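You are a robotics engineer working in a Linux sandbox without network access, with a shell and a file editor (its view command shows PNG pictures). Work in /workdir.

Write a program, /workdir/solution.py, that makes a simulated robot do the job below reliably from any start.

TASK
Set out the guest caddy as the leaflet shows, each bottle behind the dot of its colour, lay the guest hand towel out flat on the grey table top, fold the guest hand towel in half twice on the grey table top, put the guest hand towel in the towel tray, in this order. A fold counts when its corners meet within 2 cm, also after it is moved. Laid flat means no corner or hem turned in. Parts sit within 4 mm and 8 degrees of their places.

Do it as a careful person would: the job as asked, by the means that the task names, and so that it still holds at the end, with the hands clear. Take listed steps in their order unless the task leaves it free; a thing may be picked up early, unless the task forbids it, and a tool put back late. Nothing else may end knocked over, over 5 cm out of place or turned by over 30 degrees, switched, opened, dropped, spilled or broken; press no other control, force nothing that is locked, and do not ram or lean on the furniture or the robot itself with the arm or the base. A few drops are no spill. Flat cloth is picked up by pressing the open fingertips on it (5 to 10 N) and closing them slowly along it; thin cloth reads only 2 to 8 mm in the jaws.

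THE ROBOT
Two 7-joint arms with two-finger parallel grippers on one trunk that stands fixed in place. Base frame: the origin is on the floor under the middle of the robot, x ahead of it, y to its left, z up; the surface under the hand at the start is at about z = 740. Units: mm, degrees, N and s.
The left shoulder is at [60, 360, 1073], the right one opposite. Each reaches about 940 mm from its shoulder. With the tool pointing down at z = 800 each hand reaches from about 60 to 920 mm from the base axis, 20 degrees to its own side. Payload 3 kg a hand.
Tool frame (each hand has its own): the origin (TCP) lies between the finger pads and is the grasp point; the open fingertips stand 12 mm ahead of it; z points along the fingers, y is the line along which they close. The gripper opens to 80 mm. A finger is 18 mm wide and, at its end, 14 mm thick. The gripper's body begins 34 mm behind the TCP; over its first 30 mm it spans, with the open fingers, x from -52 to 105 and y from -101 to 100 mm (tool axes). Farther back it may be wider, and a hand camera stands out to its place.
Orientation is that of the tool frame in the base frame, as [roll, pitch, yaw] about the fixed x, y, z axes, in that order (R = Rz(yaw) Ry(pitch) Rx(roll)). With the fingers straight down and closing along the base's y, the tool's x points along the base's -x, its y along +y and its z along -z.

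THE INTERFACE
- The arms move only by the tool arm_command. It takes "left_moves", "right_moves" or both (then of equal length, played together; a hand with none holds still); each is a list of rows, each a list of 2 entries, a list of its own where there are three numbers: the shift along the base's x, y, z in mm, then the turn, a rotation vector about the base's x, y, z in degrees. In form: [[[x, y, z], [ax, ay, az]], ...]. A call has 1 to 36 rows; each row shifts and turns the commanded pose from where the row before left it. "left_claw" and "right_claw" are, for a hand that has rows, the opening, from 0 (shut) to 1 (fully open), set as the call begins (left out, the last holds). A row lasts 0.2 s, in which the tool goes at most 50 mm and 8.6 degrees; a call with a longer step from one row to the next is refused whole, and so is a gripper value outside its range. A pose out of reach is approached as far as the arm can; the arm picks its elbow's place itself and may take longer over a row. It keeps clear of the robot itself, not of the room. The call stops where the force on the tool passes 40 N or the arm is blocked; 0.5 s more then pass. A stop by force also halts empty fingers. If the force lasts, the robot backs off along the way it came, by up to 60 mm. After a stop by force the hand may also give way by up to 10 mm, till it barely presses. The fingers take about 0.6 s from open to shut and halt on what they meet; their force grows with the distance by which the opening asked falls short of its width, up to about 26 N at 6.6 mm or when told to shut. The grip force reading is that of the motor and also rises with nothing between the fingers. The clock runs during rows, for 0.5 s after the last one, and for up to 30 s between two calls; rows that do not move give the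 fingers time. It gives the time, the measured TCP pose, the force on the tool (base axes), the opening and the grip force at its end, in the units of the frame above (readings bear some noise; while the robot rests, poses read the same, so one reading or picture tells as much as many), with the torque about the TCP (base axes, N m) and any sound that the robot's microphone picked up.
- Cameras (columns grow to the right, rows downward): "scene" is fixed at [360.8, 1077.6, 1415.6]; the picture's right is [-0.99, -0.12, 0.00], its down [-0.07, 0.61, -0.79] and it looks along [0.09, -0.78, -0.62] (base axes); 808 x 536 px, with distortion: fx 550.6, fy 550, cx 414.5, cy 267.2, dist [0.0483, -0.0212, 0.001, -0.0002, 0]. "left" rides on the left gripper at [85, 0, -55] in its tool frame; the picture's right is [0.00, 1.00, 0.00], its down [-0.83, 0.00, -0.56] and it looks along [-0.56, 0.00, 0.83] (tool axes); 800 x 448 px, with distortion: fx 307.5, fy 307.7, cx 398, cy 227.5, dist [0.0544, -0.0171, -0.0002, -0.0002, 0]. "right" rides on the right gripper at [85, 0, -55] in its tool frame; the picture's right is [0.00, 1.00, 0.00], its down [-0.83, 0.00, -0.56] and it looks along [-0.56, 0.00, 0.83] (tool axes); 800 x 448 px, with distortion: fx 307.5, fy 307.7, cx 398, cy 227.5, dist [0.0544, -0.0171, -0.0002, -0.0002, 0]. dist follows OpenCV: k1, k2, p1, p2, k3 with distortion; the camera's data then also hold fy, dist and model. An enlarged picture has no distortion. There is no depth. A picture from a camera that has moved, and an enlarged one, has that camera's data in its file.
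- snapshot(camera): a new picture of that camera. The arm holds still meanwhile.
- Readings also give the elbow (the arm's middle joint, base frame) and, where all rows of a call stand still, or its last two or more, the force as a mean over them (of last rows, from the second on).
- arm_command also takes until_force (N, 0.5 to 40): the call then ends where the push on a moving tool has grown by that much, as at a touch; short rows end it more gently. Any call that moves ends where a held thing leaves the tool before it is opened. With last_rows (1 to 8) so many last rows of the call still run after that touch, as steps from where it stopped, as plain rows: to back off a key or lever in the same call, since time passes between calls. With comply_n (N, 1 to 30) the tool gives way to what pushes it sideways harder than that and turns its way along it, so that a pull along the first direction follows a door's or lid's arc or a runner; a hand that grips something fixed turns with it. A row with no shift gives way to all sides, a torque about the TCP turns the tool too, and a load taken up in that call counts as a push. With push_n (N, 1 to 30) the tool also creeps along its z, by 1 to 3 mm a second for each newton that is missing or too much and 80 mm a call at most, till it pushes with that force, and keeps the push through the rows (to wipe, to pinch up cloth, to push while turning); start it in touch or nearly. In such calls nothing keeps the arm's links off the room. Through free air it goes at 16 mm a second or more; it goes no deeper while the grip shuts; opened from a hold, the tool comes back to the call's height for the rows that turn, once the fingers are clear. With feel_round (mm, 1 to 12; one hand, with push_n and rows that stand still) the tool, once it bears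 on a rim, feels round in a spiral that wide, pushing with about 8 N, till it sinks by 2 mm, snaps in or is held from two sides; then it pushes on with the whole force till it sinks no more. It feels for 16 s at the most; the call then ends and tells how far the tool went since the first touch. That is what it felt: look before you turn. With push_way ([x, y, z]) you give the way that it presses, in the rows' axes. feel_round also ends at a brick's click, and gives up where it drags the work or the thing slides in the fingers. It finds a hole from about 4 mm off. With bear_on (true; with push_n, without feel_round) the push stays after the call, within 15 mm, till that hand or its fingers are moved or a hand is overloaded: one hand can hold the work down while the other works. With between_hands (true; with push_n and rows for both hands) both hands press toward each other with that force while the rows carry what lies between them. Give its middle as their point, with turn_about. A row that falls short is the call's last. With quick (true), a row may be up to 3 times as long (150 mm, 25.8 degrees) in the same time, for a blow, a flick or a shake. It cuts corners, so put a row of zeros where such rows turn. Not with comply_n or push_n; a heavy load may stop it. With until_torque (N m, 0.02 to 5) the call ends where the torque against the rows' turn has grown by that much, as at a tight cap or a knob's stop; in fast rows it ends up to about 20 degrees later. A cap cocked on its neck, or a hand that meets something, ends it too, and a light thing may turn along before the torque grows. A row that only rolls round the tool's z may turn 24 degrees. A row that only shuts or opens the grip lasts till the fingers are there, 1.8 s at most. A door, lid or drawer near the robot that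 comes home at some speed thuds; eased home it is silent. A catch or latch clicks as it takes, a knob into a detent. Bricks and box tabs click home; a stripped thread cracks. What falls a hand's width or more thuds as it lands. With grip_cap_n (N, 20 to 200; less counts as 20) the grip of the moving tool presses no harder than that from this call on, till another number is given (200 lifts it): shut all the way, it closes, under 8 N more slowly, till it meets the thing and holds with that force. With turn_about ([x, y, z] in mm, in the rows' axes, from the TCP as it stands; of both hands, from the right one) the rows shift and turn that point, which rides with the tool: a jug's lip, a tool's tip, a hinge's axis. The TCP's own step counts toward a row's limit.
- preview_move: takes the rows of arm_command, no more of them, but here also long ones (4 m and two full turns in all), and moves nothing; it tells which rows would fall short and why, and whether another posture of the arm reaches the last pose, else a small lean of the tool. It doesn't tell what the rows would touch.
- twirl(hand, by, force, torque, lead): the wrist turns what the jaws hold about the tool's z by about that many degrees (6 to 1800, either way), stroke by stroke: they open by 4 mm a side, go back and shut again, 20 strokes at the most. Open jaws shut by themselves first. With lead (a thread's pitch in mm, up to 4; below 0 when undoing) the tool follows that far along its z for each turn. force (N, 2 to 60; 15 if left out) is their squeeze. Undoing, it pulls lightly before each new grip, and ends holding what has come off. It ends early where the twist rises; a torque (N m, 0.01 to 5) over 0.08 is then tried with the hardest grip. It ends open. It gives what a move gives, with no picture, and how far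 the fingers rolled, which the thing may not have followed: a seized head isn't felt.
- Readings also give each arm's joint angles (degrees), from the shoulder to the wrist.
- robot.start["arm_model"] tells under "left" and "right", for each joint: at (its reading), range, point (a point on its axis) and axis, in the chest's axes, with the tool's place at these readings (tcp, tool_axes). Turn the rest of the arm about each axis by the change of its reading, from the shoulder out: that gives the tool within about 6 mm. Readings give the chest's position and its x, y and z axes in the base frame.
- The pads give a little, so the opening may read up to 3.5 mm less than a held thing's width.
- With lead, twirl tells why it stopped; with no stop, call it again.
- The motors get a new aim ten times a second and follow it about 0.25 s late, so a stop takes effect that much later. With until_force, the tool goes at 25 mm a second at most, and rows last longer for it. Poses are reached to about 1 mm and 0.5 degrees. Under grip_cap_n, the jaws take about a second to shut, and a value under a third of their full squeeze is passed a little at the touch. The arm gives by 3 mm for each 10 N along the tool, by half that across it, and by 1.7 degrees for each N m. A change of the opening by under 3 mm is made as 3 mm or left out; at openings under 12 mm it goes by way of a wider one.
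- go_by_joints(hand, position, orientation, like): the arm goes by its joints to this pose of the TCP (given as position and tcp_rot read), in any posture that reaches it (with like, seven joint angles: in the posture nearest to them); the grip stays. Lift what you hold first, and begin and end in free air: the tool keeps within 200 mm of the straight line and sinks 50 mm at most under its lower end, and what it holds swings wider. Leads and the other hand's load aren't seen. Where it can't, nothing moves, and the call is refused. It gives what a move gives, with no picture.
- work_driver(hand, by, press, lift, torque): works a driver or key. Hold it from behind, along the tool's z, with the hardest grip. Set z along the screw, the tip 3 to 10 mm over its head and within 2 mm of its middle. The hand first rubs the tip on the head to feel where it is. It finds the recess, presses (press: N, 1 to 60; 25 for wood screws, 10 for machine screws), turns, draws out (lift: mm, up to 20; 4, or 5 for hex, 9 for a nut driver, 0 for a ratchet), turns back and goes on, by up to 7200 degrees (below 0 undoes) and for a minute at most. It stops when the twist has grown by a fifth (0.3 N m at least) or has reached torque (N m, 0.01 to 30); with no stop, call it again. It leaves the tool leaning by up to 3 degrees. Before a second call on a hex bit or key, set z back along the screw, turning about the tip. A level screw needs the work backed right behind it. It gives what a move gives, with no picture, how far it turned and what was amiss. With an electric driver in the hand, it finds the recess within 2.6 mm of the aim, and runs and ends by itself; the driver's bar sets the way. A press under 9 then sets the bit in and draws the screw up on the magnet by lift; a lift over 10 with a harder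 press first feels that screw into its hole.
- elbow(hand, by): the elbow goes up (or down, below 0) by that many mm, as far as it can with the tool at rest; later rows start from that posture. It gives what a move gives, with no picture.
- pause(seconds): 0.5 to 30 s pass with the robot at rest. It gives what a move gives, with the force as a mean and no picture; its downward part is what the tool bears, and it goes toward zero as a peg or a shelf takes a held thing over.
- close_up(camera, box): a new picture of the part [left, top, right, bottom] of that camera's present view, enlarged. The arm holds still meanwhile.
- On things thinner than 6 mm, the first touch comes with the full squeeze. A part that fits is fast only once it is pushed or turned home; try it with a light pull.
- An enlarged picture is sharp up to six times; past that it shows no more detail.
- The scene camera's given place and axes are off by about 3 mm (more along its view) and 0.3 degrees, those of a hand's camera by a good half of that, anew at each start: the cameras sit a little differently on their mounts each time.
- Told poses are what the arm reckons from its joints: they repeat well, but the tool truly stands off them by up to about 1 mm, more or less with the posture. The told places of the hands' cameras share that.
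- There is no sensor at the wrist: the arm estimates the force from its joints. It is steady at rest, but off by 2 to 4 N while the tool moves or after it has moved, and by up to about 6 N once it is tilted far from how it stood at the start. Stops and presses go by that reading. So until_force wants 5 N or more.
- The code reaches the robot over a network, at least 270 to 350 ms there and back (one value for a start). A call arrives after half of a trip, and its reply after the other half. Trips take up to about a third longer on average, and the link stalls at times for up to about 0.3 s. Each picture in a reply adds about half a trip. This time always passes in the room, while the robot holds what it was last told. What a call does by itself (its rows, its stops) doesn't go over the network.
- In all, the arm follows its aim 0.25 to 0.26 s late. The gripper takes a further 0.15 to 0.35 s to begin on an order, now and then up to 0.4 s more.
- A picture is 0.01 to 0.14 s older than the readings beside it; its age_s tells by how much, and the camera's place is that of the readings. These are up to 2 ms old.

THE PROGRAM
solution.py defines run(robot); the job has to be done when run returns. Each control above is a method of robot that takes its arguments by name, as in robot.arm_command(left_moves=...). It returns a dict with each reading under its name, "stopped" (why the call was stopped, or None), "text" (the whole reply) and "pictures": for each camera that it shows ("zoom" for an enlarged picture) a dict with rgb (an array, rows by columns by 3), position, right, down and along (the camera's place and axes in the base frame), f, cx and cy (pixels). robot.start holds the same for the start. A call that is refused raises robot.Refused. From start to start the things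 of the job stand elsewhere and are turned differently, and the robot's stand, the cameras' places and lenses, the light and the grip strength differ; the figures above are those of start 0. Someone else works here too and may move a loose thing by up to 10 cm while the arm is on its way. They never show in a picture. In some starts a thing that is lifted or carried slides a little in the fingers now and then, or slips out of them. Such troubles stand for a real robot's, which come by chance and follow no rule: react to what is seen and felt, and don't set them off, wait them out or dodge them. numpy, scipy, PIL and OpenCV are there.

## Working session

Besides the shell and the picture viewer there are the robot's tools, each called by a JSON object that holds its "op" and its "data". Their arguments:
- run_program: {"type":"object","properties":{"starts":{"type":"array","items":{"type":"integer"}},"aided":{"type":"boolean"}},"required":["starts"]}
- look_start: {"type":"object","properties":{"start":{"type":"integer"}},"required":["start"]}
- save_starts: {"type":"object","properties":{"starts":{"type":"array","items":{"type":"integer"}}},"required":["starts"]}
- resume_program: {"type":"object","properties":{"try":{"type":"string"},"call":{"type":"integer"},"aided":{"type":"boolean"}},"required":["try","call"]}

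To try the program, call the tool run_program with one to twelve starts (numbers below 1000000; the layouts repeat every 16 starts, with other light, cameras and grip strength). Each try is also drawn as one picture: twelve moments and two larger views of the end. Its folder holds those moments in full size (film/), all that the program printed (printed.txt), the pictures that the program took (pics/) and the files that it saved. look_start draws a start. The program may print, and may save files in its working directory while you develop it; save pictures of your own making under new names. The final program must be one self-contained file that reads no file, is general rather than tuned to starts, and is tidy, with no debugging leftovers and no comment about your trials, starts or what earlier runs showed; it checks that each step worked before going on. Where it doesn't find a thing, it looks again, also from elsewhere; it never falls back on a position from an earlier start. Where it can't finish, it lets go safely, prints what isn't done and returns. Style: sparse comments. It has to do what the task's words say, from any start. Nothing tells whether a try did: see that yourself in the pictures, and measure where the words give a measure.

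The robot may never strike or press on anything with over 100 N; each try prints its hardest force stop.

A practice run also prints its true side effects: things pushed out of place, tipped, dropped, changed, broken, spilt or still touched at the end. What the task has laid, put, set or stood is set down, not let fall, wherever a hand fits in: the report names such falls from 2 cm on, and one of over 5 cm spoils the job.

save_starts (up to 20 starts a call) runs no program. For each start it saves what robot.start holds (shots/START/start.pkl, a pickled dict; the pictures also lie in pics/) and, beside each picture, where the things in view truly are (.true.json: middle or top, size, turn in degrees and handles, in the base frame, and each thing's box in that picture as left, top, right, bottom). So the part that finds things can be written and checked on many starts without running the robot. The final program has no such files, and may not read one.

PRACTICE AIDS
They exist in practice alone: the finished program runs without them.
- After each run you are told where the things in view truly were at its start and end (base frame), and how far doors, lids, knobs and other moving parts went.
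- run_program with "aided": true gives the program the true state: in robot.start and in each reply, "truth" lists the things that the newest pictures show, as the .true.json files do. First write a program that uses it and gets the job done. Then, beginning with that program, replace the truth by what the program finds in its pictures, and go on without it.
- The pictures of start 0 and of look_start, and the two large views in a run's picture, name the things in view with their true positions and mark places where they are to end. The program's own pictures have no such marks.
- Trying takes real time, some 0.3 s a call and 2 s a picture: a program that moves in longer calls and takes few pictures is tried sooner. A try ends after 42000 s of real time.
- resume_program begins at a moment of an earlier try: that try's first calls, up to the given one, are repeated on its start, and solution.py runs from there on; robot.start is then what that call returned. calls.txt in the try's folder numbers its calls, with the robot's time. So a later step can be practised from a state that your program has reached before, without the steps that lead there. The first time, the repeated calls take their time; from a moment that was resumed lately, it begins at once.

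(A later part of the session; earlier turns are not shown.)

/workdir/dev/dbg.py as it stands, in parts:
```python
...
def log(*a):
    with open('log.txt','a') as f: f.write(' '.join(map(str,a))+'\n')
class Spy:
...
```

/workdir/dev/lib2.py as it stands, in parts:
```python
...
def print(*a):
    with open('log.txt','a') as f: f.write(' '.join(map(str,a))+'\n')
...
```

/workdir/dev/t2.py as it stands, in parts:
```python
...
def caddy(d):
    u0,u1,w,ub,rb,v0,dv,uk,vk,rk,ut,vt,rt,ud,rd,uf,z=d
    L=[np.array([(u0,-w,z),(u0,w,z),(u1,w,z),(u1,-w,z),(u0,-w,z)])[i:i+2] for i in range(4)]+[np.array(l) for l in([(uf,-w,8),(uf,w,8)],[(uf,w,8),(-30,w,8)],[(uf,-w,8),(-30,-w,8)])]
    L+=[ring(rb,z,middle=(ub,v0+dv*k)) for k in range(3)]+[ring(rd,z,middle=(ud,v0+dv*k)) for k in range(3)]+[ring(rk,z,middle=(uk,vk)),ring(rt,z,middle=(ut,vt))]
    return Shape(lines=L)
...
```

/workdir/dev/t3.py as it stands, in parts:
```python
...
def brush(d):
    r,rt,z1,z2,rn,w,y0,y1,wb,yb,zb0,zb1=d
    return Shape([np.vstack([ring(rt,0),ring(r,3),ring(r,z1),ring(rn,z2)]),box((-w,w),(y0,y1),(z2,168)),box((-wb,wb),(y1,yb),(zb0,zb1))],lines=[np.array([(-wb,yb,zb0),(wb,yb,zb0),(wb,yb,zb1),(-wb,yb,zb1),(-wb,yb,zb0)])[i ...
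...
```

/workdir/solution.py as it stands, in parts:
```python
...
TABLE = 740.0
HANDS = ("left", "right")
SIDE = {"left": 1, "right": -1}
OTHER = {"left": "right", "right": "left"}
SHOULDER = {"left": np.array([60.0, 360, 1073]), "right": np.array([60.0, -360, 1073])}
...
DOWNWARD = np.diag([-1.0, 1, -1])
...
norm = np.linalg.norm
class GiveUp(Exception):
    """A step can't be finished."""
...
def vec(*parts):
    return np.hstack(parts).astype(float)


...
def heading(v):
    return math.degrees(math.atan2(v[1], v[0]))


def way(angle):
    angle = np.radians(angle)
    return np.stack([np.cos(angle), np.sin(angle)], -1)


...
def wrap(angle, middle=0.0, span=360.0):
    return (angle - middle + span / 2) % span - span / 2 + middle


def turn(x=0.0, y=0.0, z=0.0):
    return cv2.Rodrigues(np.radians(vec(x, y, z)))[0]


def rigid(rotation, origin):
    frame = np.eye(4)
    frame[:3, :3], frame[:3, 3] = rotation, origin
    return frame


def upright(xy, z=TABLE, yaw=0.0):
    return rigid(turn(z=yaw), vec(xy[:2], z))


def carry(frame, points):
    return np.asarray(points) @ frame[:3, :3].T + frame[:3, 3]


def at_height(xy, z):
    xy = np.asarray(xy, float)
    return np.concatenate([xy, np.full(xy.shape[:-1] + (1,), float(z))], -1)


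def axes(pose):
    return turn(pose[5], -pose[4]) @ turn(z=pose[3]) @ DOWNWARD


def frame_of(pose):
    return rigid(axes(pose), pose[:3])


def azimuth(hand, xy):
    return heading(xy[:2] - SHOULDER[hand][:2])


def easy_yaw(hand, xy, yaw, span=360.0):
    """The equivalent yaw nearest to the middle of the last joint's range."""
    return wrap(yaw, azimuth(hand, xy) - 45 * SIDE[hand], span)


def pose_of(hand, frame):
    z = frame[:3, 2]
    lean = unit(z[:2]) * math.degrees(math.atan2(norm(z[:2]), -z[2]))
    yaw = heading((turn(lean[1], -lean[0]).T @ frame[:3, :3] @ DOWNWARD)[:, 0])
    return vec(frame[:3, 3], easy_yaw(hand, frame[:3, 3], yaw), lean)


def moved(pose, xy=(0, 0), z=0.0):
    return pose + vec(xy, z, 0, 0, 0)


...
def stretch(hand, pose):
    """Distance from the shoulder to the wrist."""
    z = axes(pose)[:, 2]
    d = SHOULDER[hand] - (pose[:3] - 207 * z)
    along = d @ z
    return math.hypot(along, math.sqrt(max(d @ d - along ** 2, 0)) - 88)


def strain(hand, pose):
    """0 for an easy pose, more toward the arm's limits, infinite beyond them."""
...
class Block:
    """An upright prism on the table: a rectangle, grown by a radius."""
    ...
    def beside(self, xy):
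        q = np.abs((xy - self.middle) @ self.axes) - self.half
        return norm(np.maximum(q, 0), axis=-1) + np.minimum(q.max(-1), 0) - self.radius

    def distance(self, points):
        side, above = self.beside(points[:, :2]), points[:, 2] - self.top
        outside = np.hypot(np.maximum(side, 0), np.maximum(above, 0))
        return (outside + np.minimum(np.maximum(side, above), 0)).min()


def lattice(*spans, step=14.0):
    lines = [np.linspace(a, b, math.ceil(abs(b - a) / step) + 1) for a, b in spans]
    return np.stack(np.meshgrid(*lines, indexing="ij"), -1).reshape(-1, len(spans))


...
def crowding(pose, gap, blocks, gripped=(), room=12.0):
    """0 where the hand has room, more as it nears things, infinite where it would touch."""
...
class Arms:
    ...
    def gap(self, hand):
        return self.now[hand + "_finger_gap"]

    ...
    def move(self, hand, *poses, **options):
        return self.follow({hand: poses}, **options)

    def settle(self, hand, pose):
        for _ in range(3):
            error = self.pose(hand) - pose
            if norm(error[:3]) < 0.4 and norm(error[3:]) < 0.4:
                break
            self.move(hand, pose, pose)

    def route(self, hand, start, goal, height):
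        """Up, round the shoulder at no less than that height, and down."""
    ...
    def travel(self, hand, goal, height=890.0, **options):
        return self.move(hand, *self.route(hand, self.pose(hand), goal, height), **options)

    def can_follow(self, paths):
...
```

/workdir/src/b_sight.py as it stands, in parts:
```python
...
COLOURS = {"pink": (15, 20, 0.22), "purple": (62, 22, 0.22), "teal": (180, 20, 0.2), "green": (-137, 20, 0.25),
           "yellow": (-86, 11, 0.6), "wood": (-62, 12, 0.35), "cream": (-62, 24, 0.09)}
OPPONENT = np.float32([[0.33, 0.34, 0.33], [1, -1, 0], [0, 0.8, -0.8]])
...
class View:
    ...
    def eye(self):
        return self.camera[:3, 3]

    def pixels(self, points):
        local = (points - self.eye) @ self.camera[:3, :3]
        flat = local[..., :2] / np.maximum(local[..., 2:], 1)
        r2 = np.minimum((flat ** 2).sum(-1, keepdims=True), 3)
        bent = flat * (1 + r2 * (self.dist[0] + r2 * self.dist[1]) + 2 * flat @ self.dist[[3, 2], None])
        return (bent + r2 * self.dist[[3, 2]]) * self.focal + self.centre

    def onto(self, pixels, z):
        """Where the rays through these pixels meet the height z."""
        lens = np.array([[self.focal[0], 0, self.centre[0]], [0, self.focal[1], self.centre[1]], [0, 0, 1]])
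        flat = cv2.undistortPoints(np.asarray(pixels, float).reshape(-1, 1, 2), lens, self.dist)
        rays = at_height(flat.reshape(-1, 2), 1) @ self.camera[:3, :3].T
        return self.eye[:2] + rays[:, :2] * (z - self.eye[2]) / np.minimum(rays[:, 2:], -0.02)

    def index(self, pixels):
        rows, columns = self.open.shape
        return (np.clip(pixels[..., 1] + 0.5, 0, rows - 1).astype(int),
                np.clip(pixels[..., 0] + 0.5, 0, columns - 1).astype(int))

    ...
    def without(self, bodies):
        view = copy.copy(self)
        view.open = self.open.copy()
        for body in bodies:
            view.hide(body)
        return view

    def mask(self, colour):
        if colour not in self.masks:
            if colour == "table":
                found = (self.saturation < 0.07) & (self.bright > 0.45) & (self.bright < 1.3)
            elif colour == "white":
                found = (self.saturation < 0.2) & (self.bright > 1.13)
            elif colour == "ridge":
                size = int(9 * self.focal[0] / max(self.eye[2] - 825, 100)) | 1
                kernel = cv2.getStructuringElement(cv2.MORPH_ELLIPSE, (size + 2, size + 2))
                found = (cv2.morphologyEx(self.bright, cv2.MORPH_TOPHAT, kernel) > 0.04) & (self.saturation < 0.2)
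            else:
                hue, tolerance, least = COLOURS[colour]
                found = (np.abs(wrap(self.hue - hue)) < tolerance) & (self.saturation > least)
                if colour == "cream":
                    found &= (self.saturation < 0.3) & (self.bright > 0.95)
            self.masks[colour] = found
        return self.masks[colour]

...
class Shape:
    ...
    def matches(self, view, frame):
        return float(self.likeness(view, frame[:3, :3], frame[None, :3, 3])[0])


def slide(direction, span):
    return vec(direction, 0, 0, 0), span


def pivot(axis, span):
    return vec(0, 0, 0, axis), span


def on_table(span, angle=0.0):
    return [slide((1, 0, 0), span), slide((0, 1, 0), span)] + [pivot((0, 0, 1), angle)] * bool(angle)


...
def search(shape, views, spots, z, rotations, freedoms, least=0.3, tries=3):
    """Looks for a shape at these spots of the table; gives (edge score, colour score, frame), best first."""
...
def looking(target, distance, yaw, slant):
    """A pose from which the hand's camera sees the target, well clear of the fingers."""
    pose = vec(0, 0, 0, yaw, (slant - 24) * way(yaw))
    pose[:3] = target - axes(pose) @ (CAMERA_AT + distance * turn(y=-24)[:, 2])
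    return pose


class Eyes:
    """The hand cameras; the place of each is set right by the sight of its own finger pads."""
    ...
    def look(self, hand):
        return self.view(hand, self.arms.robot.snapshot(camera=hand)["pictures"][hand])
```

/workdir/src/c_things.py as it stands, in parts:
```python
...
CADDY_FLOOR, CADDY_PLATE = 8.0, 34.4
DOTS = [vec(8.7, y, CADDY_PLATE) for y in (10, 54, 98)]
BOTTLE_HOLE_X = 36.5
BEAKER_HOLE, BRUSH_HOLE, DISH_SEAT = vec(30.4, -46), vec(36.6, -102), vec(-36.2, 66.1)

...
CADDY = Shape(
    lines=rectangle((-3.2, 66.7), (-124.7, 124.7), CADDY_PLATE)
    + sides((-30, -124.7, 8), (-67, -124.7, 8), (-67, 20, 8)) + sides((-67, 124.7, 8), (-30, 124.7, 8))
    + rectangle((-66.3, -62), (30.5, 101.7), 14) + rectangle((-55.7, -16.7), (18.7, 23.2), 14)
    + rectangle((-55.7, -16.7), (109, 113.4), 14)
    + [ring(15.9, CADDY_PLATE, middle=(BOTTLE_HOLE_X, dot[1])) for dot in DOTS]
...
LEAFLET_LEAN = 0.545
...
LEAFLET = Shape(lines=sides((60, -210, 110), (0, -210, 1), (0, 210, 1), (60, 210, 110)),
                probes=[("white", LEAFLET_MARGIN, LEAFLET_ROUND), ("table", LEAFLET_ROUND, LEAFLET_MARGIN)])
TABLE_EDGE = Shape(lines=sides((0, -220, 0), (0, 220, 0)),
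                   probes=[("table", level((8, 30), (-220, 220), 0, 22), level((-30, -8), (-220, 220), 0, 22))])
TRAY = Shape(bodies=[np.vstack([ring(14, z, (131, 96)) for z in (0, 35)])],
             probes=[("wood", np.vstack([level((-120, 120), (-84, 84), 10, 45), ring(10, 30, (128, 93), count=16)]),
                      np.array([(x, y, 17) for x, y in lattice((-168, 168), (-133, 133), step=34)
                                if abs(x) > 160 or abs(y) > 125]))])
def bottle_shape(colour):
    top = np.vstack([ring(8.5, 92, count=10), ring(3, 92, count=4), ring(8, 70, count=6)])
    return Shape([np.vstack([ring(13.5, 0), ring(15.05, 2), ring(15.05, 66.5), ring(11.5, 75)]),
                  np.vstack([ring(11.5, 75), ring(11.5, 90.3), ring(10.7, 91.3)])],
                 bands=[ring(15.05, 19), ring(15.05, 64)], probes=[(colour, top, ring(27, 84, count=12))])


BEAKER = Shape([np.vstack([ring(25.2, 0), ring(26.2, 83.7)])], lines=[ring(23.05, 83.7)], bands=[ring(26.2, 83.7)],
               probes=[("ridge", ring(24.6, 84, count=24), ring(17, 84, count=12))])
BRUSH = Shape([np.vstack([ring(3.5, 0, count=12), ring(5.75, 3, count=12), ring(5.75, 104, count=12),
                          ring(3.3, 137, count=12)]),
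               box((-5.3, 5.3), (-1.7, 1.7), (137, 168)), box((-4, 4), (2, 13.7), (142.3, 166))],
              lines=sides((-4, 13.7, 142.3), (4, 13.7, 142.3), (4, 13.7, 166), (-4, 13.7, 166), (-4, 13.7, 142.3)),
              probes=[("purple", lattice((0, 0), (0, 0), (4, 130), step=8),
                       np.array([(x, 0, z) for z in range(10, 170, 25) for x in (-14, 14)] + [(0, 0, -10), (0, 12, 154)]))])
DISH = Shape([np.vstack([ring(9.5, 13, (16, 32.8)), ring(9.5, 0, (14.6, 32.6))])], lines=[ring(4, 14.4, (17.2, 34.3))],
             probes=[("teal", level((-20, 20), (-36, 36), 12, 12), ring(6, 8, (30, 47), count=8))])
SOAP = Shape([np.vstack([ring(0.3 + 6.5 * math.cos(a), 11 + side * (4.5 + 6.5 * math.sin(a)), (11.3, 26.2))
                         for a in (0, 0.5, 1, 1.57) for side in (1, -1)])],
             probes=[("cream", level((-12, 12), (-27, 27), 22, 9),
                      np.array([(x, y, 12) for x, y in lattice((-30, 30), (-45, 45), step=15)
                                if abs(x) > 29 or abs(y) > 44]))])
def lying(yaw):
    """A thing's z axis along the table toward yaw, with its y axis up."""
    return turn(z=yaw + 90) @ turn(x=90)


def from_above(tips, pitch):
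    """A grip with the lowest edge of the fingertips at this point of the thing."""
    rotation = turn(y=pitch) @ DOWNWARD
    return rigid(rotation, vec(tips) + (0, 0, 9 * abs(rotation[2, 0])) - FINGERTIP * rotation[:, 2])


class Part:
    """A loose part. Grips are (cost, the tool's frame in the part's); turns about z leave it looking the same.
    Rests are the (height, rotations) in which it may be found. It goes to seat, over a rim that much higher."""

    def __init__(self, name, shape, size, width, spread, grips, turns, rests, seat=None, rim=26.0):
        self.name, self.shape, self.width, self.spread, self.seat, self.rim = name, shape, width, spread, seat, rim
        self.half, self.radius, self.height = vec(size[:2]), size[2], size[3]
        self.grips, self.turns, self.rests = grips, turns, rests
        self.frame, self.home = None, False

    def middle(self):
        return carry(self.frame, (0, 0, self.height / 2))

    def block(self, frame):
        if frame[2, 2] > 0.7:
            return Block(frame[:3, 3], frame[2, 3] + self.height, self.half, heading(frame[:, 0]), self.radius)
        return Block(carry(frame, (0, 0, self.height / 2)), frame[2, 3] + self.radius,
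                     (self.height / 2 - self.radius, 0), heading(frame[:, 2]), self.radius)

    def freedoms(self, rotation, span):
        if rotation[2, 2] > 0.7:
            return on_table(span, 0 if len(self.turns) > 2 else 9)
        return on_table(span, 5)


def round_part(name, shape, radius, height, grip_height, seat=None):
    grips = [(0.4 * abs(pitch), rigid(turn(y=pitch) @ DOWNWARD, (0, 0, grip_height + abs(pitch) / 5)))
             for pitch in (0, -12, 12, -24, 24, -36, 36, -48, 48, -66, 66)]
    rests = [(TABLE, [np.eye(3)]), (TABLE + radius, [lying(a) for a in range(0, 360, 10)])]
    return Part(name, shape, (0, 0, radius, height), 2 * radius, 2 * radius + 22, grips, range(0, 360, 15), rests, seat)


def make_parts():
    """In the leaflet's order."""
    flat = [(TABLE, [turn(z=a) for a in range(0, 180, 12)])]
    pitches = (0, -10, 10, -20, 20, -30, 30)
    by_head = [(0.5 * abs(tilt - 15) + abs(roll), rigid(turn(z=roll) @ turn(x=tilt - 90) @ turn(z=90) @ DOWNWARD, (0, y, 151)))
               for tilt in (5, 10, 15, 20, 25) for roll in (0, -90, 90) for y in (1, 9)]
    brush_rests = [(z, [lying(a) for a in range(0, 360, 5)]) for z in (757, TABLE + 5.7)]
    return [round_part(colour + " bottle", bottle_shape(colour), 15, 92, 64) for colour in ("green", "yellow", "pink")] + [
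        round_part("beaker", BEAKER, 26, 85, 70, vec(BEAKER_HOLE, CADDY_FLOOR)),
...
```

View /workdir/dev/a.png

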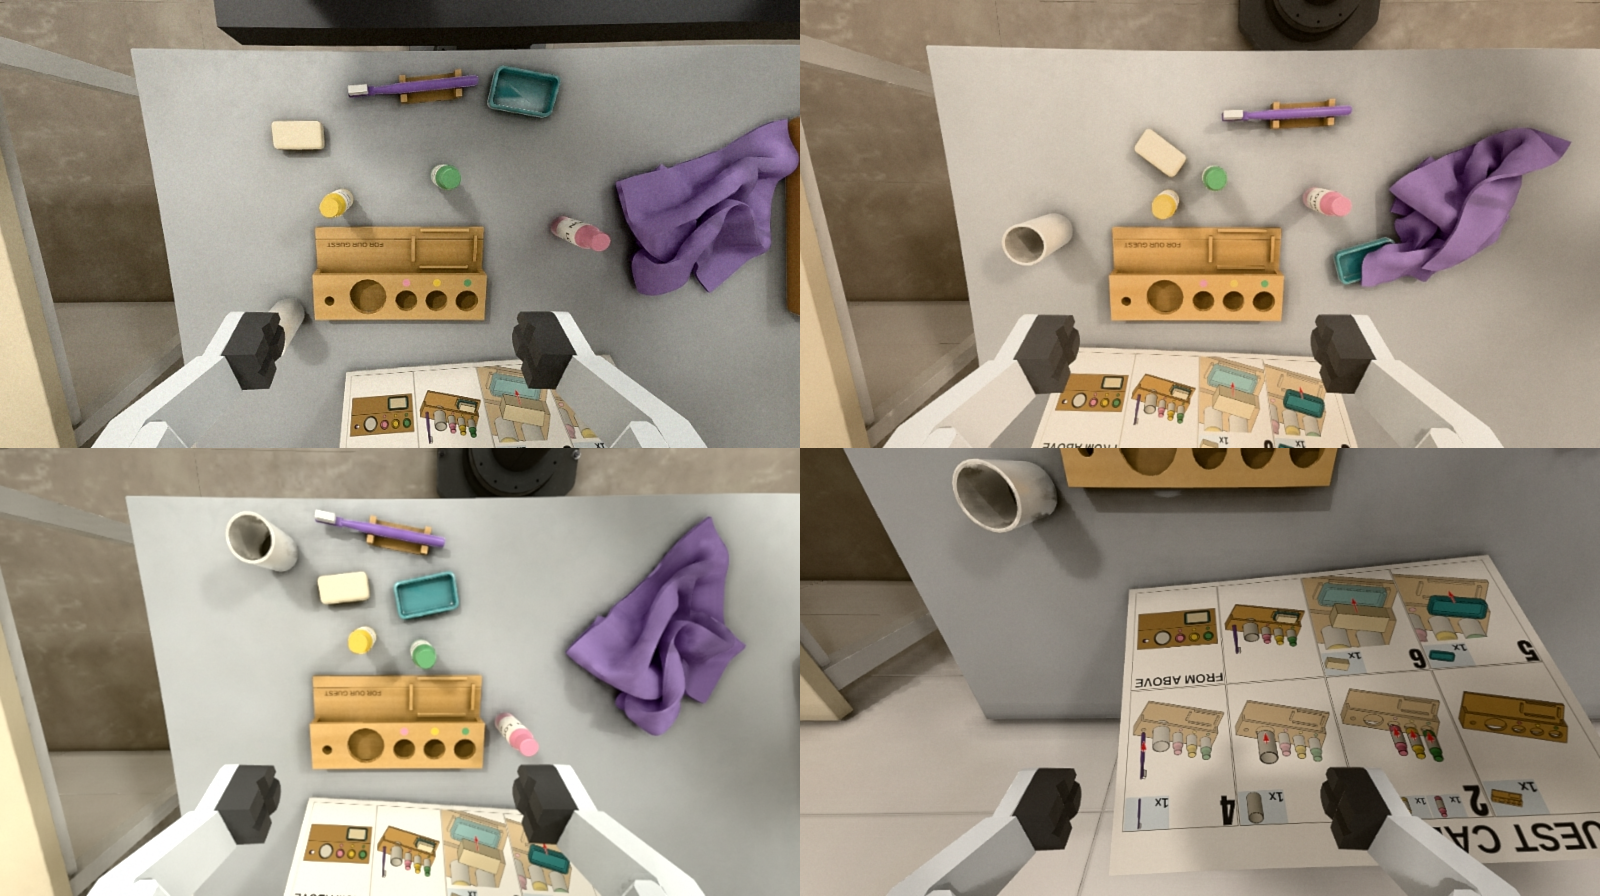

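```bash
cd /workdir; python - <<'E'
p='src/b_sight.py'; s=open(p).read()
s=s.replace('"yellow": (-86, 11, 0.6), "wood": (-62, 12, 0.35), "cream": (-62, 24, 0.09)}','"yellow": (-83, 12, 0.45), "wood": (-61, 14, 0.33), "cream": (-72, 36, 0.06)}')
s=s.replace("(self.bright > 0.95)","(self.bright > 1)")
open(p,'w').write(s)
p='src/c_things.py'; s=open(p).read()
s=s[:s.index('class Part:')]+'''class Part:
    """A loose part. Grips are (cost, the tool's frame in the part's); turns about z leave it looking the same.
    Rests are the (height, rotations) in which it may be found. It goes to its seat, over a rim that much higher."""

    def __init__(self, name, shape, size, width, spread, grips, turns, rests, seat=None, rim=26.4):
        self.name, self.shape, self.width, self.spread, self.seat, self.rim = name, shape, width, spread, seat, rim
        self.half, self.radius, self.height = vec(size[:2]), size[2], size[3]
        self.grips, self.turns, self.rests = grips, turns, rests
        self.frame, self.home = None, False

    def middle(self):
        return carry(self.frame, (0, 0, self.height / 2))

    def bodies(self):
        return [carry(self.frame, body) for body in self.shape.bodies]

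    def block(self, frame):
        if frame[2, 2] > 0.7:
            return Block(frame[:3, 3], frame[2, 3] + self.height, self.half, heading(frame[:, 0]), self.radius)
        return Block(carry(frame, (0, 0, self.height / 2)), frame[2, 3] + self.radius,
                     (self.height / 2 - self.radius, 0), heading(frame[:, 2]), self.radius)

    def freedoms(self, rotation, span):
        if rotation[2, 2] > 0.7:
            return on_table(span, 0 if len(self.turns) > 2 else 9)
        return on_table(span, 5)


def round_part(name, shape, radius, height, grip_height, seat=None):
    grips = [(0.4 * abs(pitch), rigid(turn(y=pitch) @ DOWNWARD, (0, 0, grip_height + abs(pitch) / 5)))
             for pitch in (0, -12, 12, -24, 24, -36, 36, -48, 48, -66, 66)]
    rests = [(TABLE, [np.eye(3)]), (TABLE + radius, [lying(a) for a in range(0, 360, 10)])]
    return Part(name, shape, (0, 0, radius, height), 2 * radius, 2 * radius + 22, grips, range(0, 360, 15), rests, seat)


def make_parts():
    """In the leaflet's order."""
    flat = [(TABLE, [turn(z=a) for a in range(0, 180, 12)])]
    pitches = (0, -10, 10, -20, 20, -30, 30)
    by_head = [(0.5 * abs(tilt - 15), rigid(turn(x=tilt - 90) @ turn(z=90) @ DOWNWARD, (0, y, 151)))
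               for tilt in (5, 10, 15, 20, 25) for y in (1, 6.9 + tilt / 8)]
    by_handle = [(60 + abs(tilt) / 2, rigid(turn(x=tilt - 90) @ turn(z=side) @ DOWNWARD, (0, 7.5 + abs(tilt) / 8, 62)))
                 for tilt in (0, -15, 15, -30, 30) for side in (90, -90)]
    brush_rests = [(z, [lying(a) for a in range(0, 360, 5)]) for z in (757, TABLE + 5.7)]
    return [round_part(colour + " bottle", bottle_shape(colour), 15, 92, 64) for colour in BOTTLE_COLOURS] + [
        round_part("beaker", BEAKER, 26, 85, 70, vec(BEAKER_HOLE, CADDY_FLOOR)),
        Part("toothbrush", BRUSH, (0, 0, 6, 168), 10.5, 30, by_head + by_handle, [0], brush_rests,
             vec(BRUSH_HOLE, CADDY_FLOOR)),
        Part("soap dish", DISH, (19, 36, 6, 16), 3.6, 20, [(0.8 * abs(p), from_above((0, 40.1, 8), p)) for p in pitches],
             [0, 180], flat, vec(DISH_SEAT, CADDY_FLOOR), 6),
        Part("soap", SOAP, (14, 29, 4, 22), 66, 80, [(0.8 * abs(p), from_above((0, 0, 10), p)) for p in pitches],
             [0, 180], flat, vec(DISH_SEAT, CADDY_FLOOR + 7), 9)]
'''
s=s.replace('BOTTLE_HOLE_X = 36.5\n','BOTTLE_COLOURS = ("green", "yellow", "pink")\nBOTTLE_HOLE_X = 36.5\n')
open(p,'w').write(s.rstrip()+'\n\n\n')
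E
cat > src/d_bench.py <<'E'
# ---------------------------------------------------------------- the table

PARKED = {hand: vec(330, 680 * SIDE[hand], 1080, 10 * SIDE[hand], 0, 0) for hand in HANDS}


def yaws(limit, step):
    return [turn(z=angle) for angle in range(-limit, limit + 1, step)]


class Bench:
    """What is known of the table and of the things on it."""

    def __init__(self, robot):
        self.arms = Arms(robot)
        self.eyes = Eyes(self.arms)
        self.parts = make_parts()
        self.caddy = self.leaflet = self.tray = self.edge = self.rest = None
        self.cloth = np.zeros((0, 2))

    def park(self, hand):
        if norm((self.arms.pose(hand) - PARKED[hand])[:3]) > 30:
            self.arms.travel(hand, PARKED[hand], 980, gap=80)

    def look_at(self, xy, distance=450, hand=None):
        hand = hand or HANDS[int(xy[1] < 60)]
        poses = [looking(vec(xy, TABLE), distance, yaw, slant)
                 for slant in (4, 16, 30, -8, -20) for yaw in (0, azimuth(hand, xy))]
        self.park(OTHER[hand])
        self.arms.travel(hand, min(poses, key=lambda pose: strain(hand, pose)), 980, gap=80)
        return self.eyes.look(hand)

    def bodies(self, but=None):
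        return [body for part in self.parts if part is not but and part.frame is not None for body in part.bodies()]

    def spot_caddy(self, view, hidden=()):
        view, best = view.without(self.bodies() + list(hidden)), (0, 0, None)
        if self.caddy is not None:
            frame, score = fit(CADDY, self.caddy, [view], on_table(7, 2.5))
            best = score, 1, frame
        if best[0] < 0.5:
            spots = lattice((250, 850), (-900, 300), step=8)
            found = search(CADDY, [view], spots, TABLE, yaws(40, 5), on_table(10, 4), least=0.15)
            best = max([best] + found, key=lambda f: f[0])
        if best[0] < 0.42:
            return False
        for part in self.parts:
            if part.home:
                part.frame = best[2] @ np.linalg.inv(self.caddy) @ part.frame
        self.caddy = best[2]
        return True

    def spot_leaflet(self, views):
        spots = self.caddy[:2, 3] + lattice((80, 260), (-240, 240), step=7)
        found = search(LEAFLET, views, spots, TABLE, yaws(16, 2), on_table(10, 2), least=0.15)
        if found and found[0][0] > 0.3:
            self.leaflet = found[0][2]

    def spot_edge(self, view):
        y = view.eye[1]
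        found = search(TABLE_EDGE, [view], lattice((120, self.caddy[0, 3] - 70), (y, y), step=4), TABLE, [np.eye(3)],
                       [slide((1, 0, 0), 6), pivot((0, 0, 1), 2)], least=0.4, tries=1)
        if found and found[0][0] > 0.4:
            self.edge = found[0][2][0, 3]

    def spot_tray(self, views):
        found = search(TRAY, views, lattice((250, 850), (-150, 900), step=14), TABLE, yaws(90, 10), on_table(14, 6), 0.5)
        if found and found[0][0] > 0.22:
            self.tray = found[0][2]
            return True
        return False

    def spot_cloth(self, view):
        mask = cv2.morphologyEx(np.uint8(view.mask("purple")) & view.open, cv2.MORPH_OPEN, np.ones((15, 15)))
        points = view.onto(np.argwhere(mask[::4, ::4])[:, ::-1] * 4, TABLE + 12) if mask.any() else np.zeros((0, 2))
        self.cloth = np.unique((points / 20).round(), axis=0) * 20

    def get_bearings(self):
        views = itertools.chain(self.eyes.first.values(), (self.look_at(vec(520, y)) for y in (-300, -600, 0, 300)))
        if not any(self.spot_caddy(view) for view in views):
            raise GiveUp("the caddy isn't found")
        views = [*self.eyes.first.values(), self.look_at(self.caddy[:2, 3] - (100, 0))]
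        self.spot_caddy(views[-1])
        self.spot_edge(views[-1])
        self.spot_leaflet(views)
        self.spot_tray([self.eyes.first["left"], self.eyes.look("left")])
        return views[-1]

    def fixtures(self):
        """Blocks for the things that are to stay where they are."""
        yaw = heading(self.caddy[:, 0])
        blocks = [Block(carry(self.caddy, (x, y, 0)), TABLE + top, half, yaw) for x, y, top, half in (
            (0, 0, CADDY_FLOOR, (67, 125)), (32, 0, CADDY_PLATE, (35, 125)), (*DISH_SEAT, 14, (30, 47)))]
        front = self.caddy @ upright((95, 0), 0) if self.leaflet is None else self.leaflet
        blocks += [Block(carry(front, (97 + 12 * k, 0, 0)), TABLE + min(265, 24 * (k + 1) / LEAFLET_LEAN),
                         (97 - 12 * k, 340 if self.leaflet is None else 210), heading(front[:, 0])) for k in range(6)]
        if self.tray is not None:
            blocks.append(Block(self.tray[:3, 3], TABLE + 35, (131, 96), heading(self.tray[:, 0]), 14))
        return blocks + [self.rest] * bool(self.rest)

    def blocks(self, but=None):
        return self.fixtures() + [p.block(p.frame) for p in self.parts if p is not but and p.frame is not None]


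E
cat > src/e_caddy.py <<'E'
# ---------------------------------------------------------------- the caddy

Plan = namedtuple("Plan", "cost hand pick place goal")
HOVER, CARRY = 70.0, 125.0
NUDGES = [(0, 0), (0, 0), (0, 1), (0, -1), (1, 0.4), (-1, -0.4), (1, -0.8), (-1, 0.8)]


class Caddy:
    def __init__(self, bench):
        self.bench, self.arms, self.eyes, self.parts = bench, bench.arms, bench.eyes, bench.parts
        self.brush, self.dish, self.soap = self.parts[4:]

    def read_dots(self, view):
        hues = view.hue[view.index(view.pixels(carry(self.bench.caddy, DOTS)))]
        order = min(itertools.permutations(range(3)),
                    key=lambda order: sum(abs(wrap(hues[i] - COLOURS[c][0])) for i, c in zip(order, BOTTLE_COLOURS)))
        for part, i in zip(self.parts, order):
            part.seat = vec(BOTTLE_HOLE_X, DOTS[i][1], CADDY_FLOOR)

    def seat(self, part):
        return self.bench.caddy @ rigid(np.eye(3), part.seat)

    # ---- seeing

    def refit(self, part, view):
        frame, score = fit(part.shape, part.frame, [view], part.freedoms(part.frame, 8), part.middle())
        good = score > 0.4 and part.shape.matches(view, frame) > 0.5
        part.frame = frame if good else None
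        return good

    def detect(self, part, view):
        middle = self.bench.caddy[:2, 3]
        spots = lattice(((self.bench.edge or 150) - 30, middle[0] + 130), (middle[1] - 350, middle[1] + 620), step=4)
        if self.bench.leaflet is not None:
            local = carry(np.linalg.inv(self.bench.leaflet), at_height(spots, TABLE))
            spots = spots[(local[:, 0] < 0) | (np.abs(local[:, 1]) > 260)]
        best = 0.45, None
        for z, rotations in part.rests:
            for score, colour, frame in search(part.shape, [view], spots, z, rotations, part.freedoms(rotations[0], 8)):
                if colour > 0.6 and score > best[0]:
                    best = score, frame
            if best[0] > 0.6 and part is not self.brush:
                break
        part.frame = best[1]

    def note_rest(self):
        frame = self.brush.frame
        if frame is not None and frame[2, 2] < 0.7 and frame[2, 3] > TABLE + 12:
            self.bench.rest = Block(carry(frame, (0, 0, 60)), TABLE + 18, (40, 16), heading(frame[:, 2]))

    def survey(self, view=None):
        """Brings the places of all loose parts up to date."""
        lost = [part for part in self.parts if not part.home]
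        for shift in ((-100, 0), (-20, -170), (-60, 220), (-200, 0), (-60, 450)):
            view = view or self.bench.look_at(self.bench.caddy[:2, 3] + shift)
            if shift == (-100, 0):
                self.bench.spot_caddy(view)
                self.bench.spot_cloth(view)
            for part in lost:
                if part.frame is None or not self.refit(part, view.without(self.taller(part))):
                    self.detect(part, view)
            lost, view = [part for part in lost if part.frame is None], None
            if not lost:
                break
        self.note_rest()

    def taller(self, part):
        top = part.block(part.frame).top
        return [body for p in self.parts if p.frame is not None and p.block(p.frame).top > top + 12 for body in p.bodies()]

    def is_home(self, part, view):
        seat = self.seat(part) @ upright((0, 0), -3 * (part is self.soap))
        freedoms = [pivot(axis, 4) for axis in np.eye(3)[:2]] if part is self.brush else part.freedoms(seat, 4)
        frame, score = fit(part.shape, seat, [view], freedoms + [slide((0, 0, 1), 2)])
        error = frame[:3, 3] - seat[:3, 3]
        part.home = score > 0.3 and norm(error[:2]) < 4 and abs(error[2]) < 5
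        part.frame = seat if part.home else None
        return part.home

    # ---- planning

    def holds(self, hand, part, frame, grip, gap, blocks):
        """(cost, pose, frame) for each way to hold the part there with this grip."""
        found = []
        for angle in part.turns:
            turned = frame @ upright((0, 0), 0, angle)
            pose = pose_of(hand, turned @ grip)
            cost = strain(hand, pose) + strain(hand, moved(pose, z=HOVER)) + 0.05 * norm(pose[4:])
            if cost < math.inf and norm(pose[4:]) < 88:
                cost += crowding(pose, gap, blocks, [part.block(frame)])
                found += [(cost, pose, turned)] * (cost < math.inf)
        return found

    def options(self, part, start, goals, blocks):
        found = []
        for hand, (extra, grip) in itertools.product(HANDS, part.grips):
            picks = self.holds(hand, part, start, grip, part.spread, blocks)
            places = [hold for goal in goals * bool(picks)
                      for hold in self.holds(hand, part, goal, grip, part.width + 9, blocks)]
            yaw = self.arms.pose(hand)[3]
            plans = [Plan(extra + first + second + 0.03 * abs(pick[3] - place[3]) + 0.02 * abs(pick[3] - yaw)
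                          + 30 * (hand == "left"), hand, pick, place, goal)
                     for first, pick, _ in picks for second, place, goal in places]
            found += sorted(plans, key=lambda plan: plan.cost)[:3]
        return sorted(found, key=lambda plan: plan.cost)

    def checked(self, plans):
        for plan in plans[:10]:
            hand, hover = plan.hand, moved(plan.pick, z=HOVER)
            self.bench.park(OTHER[hand])
            path = self.arms.route(hand, self.arms.pose(hand), hover, 900) + [plan.pick]
            path += self.arms.route(hand, plan.pick, plan.place, max(plan.pick[2], plan.place[2]) + CARRY)
            if self.arms.can_follow({hand: path}):
                return plan
        return None

    def free_frames(self, part, blocks):
        """Frames on the open table from which the part can be put into the caddy."""
        middle = self.bench.caddy[:2, 3]
        spots = lattice(((self.bench.edge or 300) + 80, middle[0] + 60), (middle[1] - 260, middle[1] + 360), step=30)
        room = np.min([block.beside(spots) for block in blocks], 0)
        if len(self.bench.cloth):
            room = np.minimum(room, norm(spots[:, None] - self.bench.cloth, axis=2).min(1) - 15)
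        ease = np.minimum(room, 75) - 0.3 * np.abs(norm(spots - SHOULDER["right"][:2], axis=1) - 520).clip(130)
        frames, chosen = [], []
        for spot in spots[np.argsort(-ease)]:
            if len(chosen) < 6 and all(norm(spot - other) > 55 for other in chosen):
                chosen.append(spot)
                if part is self.brush:
                    frames += [rigid(lying(a), vec(spot - 84 * way(a), TABLE + 5.7)) for a in range(0, 360, 30)]
                else:
                    frames += [upright(spot, TABLE, a) for a in range(0, 180, 180 if len(part.turns) > 2 else 45)]
        rated = []
        for frame in frames:
            points = np.vstack([carry(frame, body) for body in part.shape.bodies])
            points = np.vstack([points, carry(frame, lattice((0, 0), (0, 0), (0, part.height)))])
            clear = min([block.distance(points) for block in blocks]
                        + [norm(points[:, :2] - xy, axis=1).min() - 15 for xy in self.bench.cloth])
            plans = self.options(part, frame, [self.seat(part)], blocks) if clear > 10 else []
            rated += [(plans[0].cost - min(clear, 25), frame)] if plans else []
        return [frame for _, frame in sorted(rated, key=lambda r: r[0])[:8]]

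    def plan(self, part):
        """A plan, and whether it ends in the caddy or on a better spot of the table."""
        near = self.bench.cloth[norm(self.bench.cloth - part.middle()[:2], axis=1) < 100]
        blocks = self.bench.blocks(part) + [Block(xy, TABLE + 15, radius=8) for xy in near]
        plan = self.checked(self.options(part, part.frame, [self.seat(part)], blocks))
        if plan:
            return plan, True
        return self.checked(self.options(part, part.frame, self.free_frames(part, blocks), blocks)), False

    # ---- handling

    def pick(self, part, plan):
        arms, hand, before = self.arms, plan.hand, part.frame
        arms.travel(hand, moved(plan.pick, z=HOVER), gap=80)
        view = self.eyes.look(hand)
        if not self.refit(part, view.without(self.taller(part))):
            return False
        pose = pose_of(hand, part.frame @ np.linalg.inv(before) @ frame_of(plan.pick))
        arms.move(hand, moved(pose, z=45), moved(pose, z=45), moved(pose, z=45), gap=part.spread)
        arms.move(hand, pose, step=8, until_force=10)
        if arms.pose(hand)[2] < pose[2] + 3:
            arms.settle(hand, pose)
            arms.hold([hand], gap=0, grip_cap_n=20)
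            if self.holding(part, hand):
                part.frame = None
                return True
        self.let_go(part, hand)
        return False

    def holding(self, part, hand):
        return 0.5 * part.width < self.arms.gap(hand) < part.width + 7

    def let_go(self, part, hand):
        self.arms.hold([hand], gap=max(self.arms.gap(hand), 0) + 9)
        pose = self.arms.pose(hand)
        if norm(pose[4:]) > 45:
            pose[:3] -= 32 * axes(pose)[:, 2]
        self.arms.move(hand, pose, moved(pose, z=85 - 0.5 * norm(pose[4:])), step=25)
        self.arms.hold([hand], gap=80)

    def gauge(self, part, hand, held, view):
        """The part's frame in the tool's, as this picture shows it; None if it doesn't."""
        tool = self.arms.frame(hand)
        x, y, z = tool[:3, :3].T
        best = 0.3, None
        for slip, swing in ((0, 4), (0, 20), (14, 12), (26, 12)):
            freedoms = [slide(x, 4), slide(z, 7 if slip else 4), pivot(y, swing), slide(y, 1.5)]
            if part in (self.dish, self.soap):
                freedoms[2:] = [pivot(y, swing), pivot(x, swing + 2), slide(y, 1.5)]
            frame, score = fit(part.shape, upright((0, 0), -slip) @ tool @ held, [view], freedoms, tool[:3, 3])
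            if score > best[0]:
                best = score, np.linalg.inv(tool) @ frame
            if score > 0.55:
                break
        return best[1]

    def gauge_brush(self, hand, held):
        """The held brush is seen end-on by its own hand's camera, so the other one looks at it."""
        arms, other = self.arms, OTHER[hand]
        shown = vec(540, -130 * SIDE[other], 1040, 180 * SIDE[other], 55, 0)
        shown[3] = easy_yaw(hand, shown, 180)
        arms.travel(hand, shown, 1020, step=40)
        middle = carry(arms.frame(hand) @ held, (0, 0, 90))
        arms.travel(other, looking(middle, 300, 90 * SIDE[hand], 58), 1080)
        seen = self.gauge(self.brush, hand, held, self.eyes.look(other))
        self.bench.park(other)
        if seen is None:
            return None
        slip = carry(held @ np.linalg.inv(seen), np.zeros(3))
        return rigid(seen[:3, :3], seen[:3, 3] + seen[:3, :3] @ held[:3, :3].T @ slip * (norm(slip) < 4.5))

    def lower(self, hand, pose, force=6):
        """Gives the height above the pose at which the hand came to a stop."""
        self.arms.move(hand, moved(pose, z=-2.5), step=4, until_force=force)
        return self.arms.pose(hand)[2] - pose[2]

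    def insert(self, part, plan, held):
        arms, hand = self.arms, plan.hand
        place = np.linalg.inv(self.bench.caddy) @ plan.goal
        height = max(plan.pick[2], plan.place[2]) + CARRY
        if part is self.brush:
            held = self.gauge_brush(hand, held)
        if held is None or not arms.travel(hand, moved(plan.place, z=height - plan.place[2]), height, step=40):
            return False
        for attempt, nudge in enumerate([(0, 0)] + NUDGES):
            if not self.holding(part, hand):
                return False
            if attempt < 3:
                view = self.eyes.look(hand)
                if part is not self.brush:
                    held = self.gauge(part, hand, held, view)
                    if held is None:
                        return False
                    before = self.bench.caddy
                    self.bench.spot_caddy(view, [carry(arms.frame(hand) @ held, body) for body in part.shape.bodies])
                    if norm((self.bench.caddy - before)[:2, 3]) > 15:
                        level = pose_of(hand, self.bench.caddy @ place @ np.linalg.inv(held))
                        arms.travel(hand, moved(level, z=height - level[2]), height)
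            pose = pose_of(hand, self.bench.caddy @ place @ np.linalg.inv(held))
            pose = moved(pose, vec(nudge) * (1.4 if part is self.dish else 2.8))
            above = moved(pose, z=part.rim + (7 if attempt else 14))
            arms.move(hand, moved(above, z=max(arms.pose(hand)[2] - above[2], 0)), above, above, step=30)
            arms.settle(hand, above)
            if attempt:
                short = self.lower(hand, pose)
                if 3 < short < part.rim - 5 or short > part.rim + 4:
                    short = self.lower(hand, pose, 9)
                if short < (6 if part is self.soap else 3.5):
                    return True
                arms.move(hand, above)
        return False

    def set_down(self, hand, pose):
        self.arms.travel(hand, moved(pose, z=35), max(self.arms.pose(hand)[2], pose[2] + CARRY), step=40)
        self.lower(hand, pose, 8)

    def put_in(self, part):
        plan, direct = self.plan(part)
        if not plan or not self.pick(part, plan):
            return plan is not None
        arms, hand = self.arms, plan.hand
        taken, held = arms.pose(hand), np.linalg.inv(frame_of(plan.place)) @ plan.goal
        arms.move(hand, moved(taken, z=25), step=12)
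        done = direct and self.holding(part, hand) and self.insert(part, plan, held)
        if not done and self.holding(part, hand):
            self.set_down(hand, taken if direct else plan.place)
        self.let_go(part, hand)
        if done:
            view = self.eyes.look(hand)
            self.bench.spot_caddy(view, [carry(self.seat(part), body) for body in part.shape.bodies])
            self.is_home(part, view)
        return True

    def set_out(self):
        view = self.bench.get_bearings()
        self.read_dots(view)
        for part in self.parts:
            for _ in range(6):
                if part.home:
                    break
                self.survey(view)
                view = None
                if part.frame is None or not self.put_in(part):
                    break
        return [part.name for part in self.parts if not part.home]


E
cat > dev/c3.py <<'E'
NAMES={'green bottle':'guest shampoo bottle','yellow bottle':'guest conditioner bottle','pink bottle':'guest lotion bottle','beaker':'guest beaker','toothbrush':'guest toothbrush','soap dish':'guest soap dish','soap':'guest soap'}
SPY=None
def short(a):
    if isinstance(a,Part): return a.name
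    if isinstance(a,Plan): return f'Plan({a.cost:.0f} {a.hand} {a.pick.round()} {a.place.round()})'
    if isinstance(a,np.ndarray) and a.shape==(4,4): return f'F{a[:3,3]}{Rotation.from_matrix(a[:3,:3]).as_euler("xyz",degrees=True)}'
    if isinstance(a,(View,Shape)): return '.'
    if isinstance(a,(list,tuple)): return '['+' '.join(map(short,a[:4]))+']'
    if isinstance(a,(float,np.floating)): return f'{a:.2f}'
    return str(a)
def tr(n):
    t=SPY.truth.get(NAMES.get(n,n)); return t and f"T{t['centre'][:2]} z{t['foot_top_z'][0]} tilt{t['tilt']} yaw{t['yaw']}"+('' if NAMES.get(n,n) in SPY.seen else '?')
LAST=[]
_fit=fit
def fit(*a,**k):
    r=_fit(*a,**k); LAST.append(round(r[1],2)); return r
def trace(cls,name,extra=lambda s,*a:'',args=True):
    f=getattr(cls,name)
    def g(s,*a,**k):
        n=len(LAST); t0=time.process_time(); r=f(s,*a,**k); dt=time.process_time()-t0
        log(SPY.n,SPY.t,name,*(short(x) for x in a if args or isinstance(x,Part)),'->',short(r),LAST[n:][:5] or '',extra(s,*a),f'cpu{dt:.0f}' if dt>2 else ''); return r
    setattr(cls,name,g)
def err(s,p,*a):
    t=SPY.truth.get(NAMES[p.name]); return 'None '+str(tr(p.name)) if p.frame is None or not t else f'err{p.middle()-t["centre"]}'
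def trace_caddy():
    trace(Caddy,'detect',err); trace(Caddy,'plan'); trace(Caddy,'pick',lambda s,p,pl:f'gap {s.arms.gap(pl.hand)} {tr(p.name)}',False)
    trace(Caddy,'gauge',lambda s,p,h,held,v:f'from {short(held)} gap {s.arms.gap(h)} {tr(p.name)}',False); trace(Caddy,'gauge_brush',args=False); trace(Caddy,'lower',args=False)
    trace(Caddy,'is_home',lambda s,p,v:f'{tr(p.name)} seat{s.seat(p)[:2,3]} caddy{s.bench.caddy[:2,3]} {tr("guest caddy")}'); trace(Caddy,'set_down'); trace(Caddy,'set_out')
    trace(Bench,'get_bearings',lambda s:f'{short(s.caddy)} {short(s.leaflet)} {short(s.tray)} {s.edge}')
    f=Caddy.refit
    def refit(s,p,v):
        r=f(s,p,v)
        if not r or v.eye[2]<1100: log(SPY.n,'  refit',p.name,r,LAST[-1],err(s,p))
        return r
    Caddy.refit=refit
    f2=Bench.spot_caddy
    def sc(s,*a):
        n=len(LAST); r=f2(s,*a); t=SPY.truth.get('guest caddy')
        if len(LAST)>n+1 or LAST[-1]<.6: log(SPY.n,'  spot_caddy',r,LAST[n:],t and s.caddy is not None and s.caddy[:2,3]-t['centre'][:2])
        return r
    Bench.spot_caddy=sc
E
cat > dev/c4.py <<'E'
def run(robot):
    global SPY
    SPY=robot=Spy(robot); trace_caddy()
    b=Bench(robot); c=Caddy(b); c.set_out(); b.look_at(b.caddy[:2,3]-(10,0),330)
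    for p in c.parts:
        t=SPY.truth[NAMES[p.name]]; log('FINAL',p.name,p.home,vec(t['centre'][:2])-SPY.truth['guest caddy']['centre'][:2]-p.seat[:2],tr(p.name))
E
cat src/*.py dev/dbg.py dev/c3.py dev/c4.py > solution.py; python -c "
exec(open('solution.py').read())
for h in HANDS:
    o=OTHER[h]; shown=vec(540,-130*SIDE[o],1040,easy_yaw(h,vec(540,-130*SIDE[o]),180),55,0); print(shown,strain(h,shown),stretch(h,shown)); print(axes(shown))
    p=make_parts()[4]; held=np.linalg.inv(p.grips[4][1]); F=frame_of(shown)@held; print(F)
    q=looking(carry(F,(0,0,90)),300,90*SIDE[h],58); print(q,strain(o,q))
"
```

```text
[ 540.  130. 1040. -180.   55.    0.] 0.0 323.72444578582434
[[ 0.6  0.   0.8]
 [ 0.  -1.   0. ]
 [ 0.8  0.  -0.6]]
[[ -0.   -0.9   0.3 489.3]
 [  1.   -0.    0.  130. ]
 [ -0.    0.3   0.9 897.8]
 [  0.    0.    0.    1. ]]
[ 520.1  -23.2 1143.2   90.     0.    34. ] 0.0
[ 540. -130. 1040.  180.   55.    0.] 0.0 323.72444578582434
[[ 0.6 -0.   0.8]
 [-0.  -1.   0. ]
 [ 0.8 -0.  -0.6]]
[[   0.    -0.9    0.3  489.3]
 [   1.     0.    -0.  -130. ]
 [   0.     0.3    0.9  897.8]
 [   0.     0.     0.     1. ]]
[ 520.1   23.2 1143.2  -90.     0.   -34. ] 0.0
```

```bash
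cd /workdir; ls src dev | tr '\n' ' '; sed -i 's/looking(middle, 300, 90 \* SIDE\[hand\], 58)/looking(middle, 370, 90 * SIDE[hand], 64)/; s/shown = vec(540, -130 \* SIDE\[other\], 1040, 180 \* SIDE\[other\], 55, 0)/shown = vec(540, 170 * SIDE[hand], 1040, -180 * SIDE[hand], 60, 0)/; /shown\[3\] = easy_yaw/d' src/e_caddy.py; sed -n '/def gauge_brush/,/def lower/p' src/e_caddy.py; cat src/*.py dev/dbg.py dev/c3.py dev/c4.py > solution.py; python -c "
exec(open('solution.py').read())
h='right';o='left'; shown=vec(540,-170,1040,180,60,0); print(strain(h,shown),stretch(h,shown))
p=make_parts()[4]; held=np.linalg.inv(p.grips[4][1]); F=frame_of(shown)@held
q=looking(carry(F,(0,0,90)),370,90*SIDE[h],64); print(q,strain(o,q))
"
```

```text
dev: a.png b.png c1.py c2.py c3.py c4.py cam.py data.py dbg.py e1.py e2.py e3.py e4.py e5.py e6.py e7.py e8.py e9.py layouts.py lib0.py lib1.py lib2.py mont.py sig.py t1.py t2.py t3.py t4.py t5.py t6.py t7.py tw.py vz.py  src: a_base.py b_sight.py c_things.py d_bench.py e_caddy.py     def gauge_brush(self, hand, held):
        """The held brush is seen end-on by its own hand's camera, so the other one looks at it."""
        arms, other = self.arms, OTHER[hand]
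        shown = vec(540, 170 * SIDE[hand], 1040, -180 * SIDE[hand], 60, 0)
        arms.travel(hand, shown, 1020, step=40)
        middle = carry(arms.frame(hand) @ held, (0, 0, 90))
        arms.travel(other, looking(middle, 370, 90 * SIDE[hand], 64), 1080)
        seen = self.gauge(self.brush, hand, held, self.eyes.look(other))
        self.bench.park(other)
        if seen is None:
            return None
        slip = carry(held @ np.linalg.inv(seen), np.zeros(3))
        return rigid(seen[:3, :3], seen[:3, 3] + seen[:3, :3] @ held[:3, :3].T @ slip * (norm(slip) < 4.5))

    def lower(self, hand, pose, force=6):
1.0214068653096915 298.707499282698
[ 525.2   62.1 1155.5  -90.     0.   -40. ] 0.0
```

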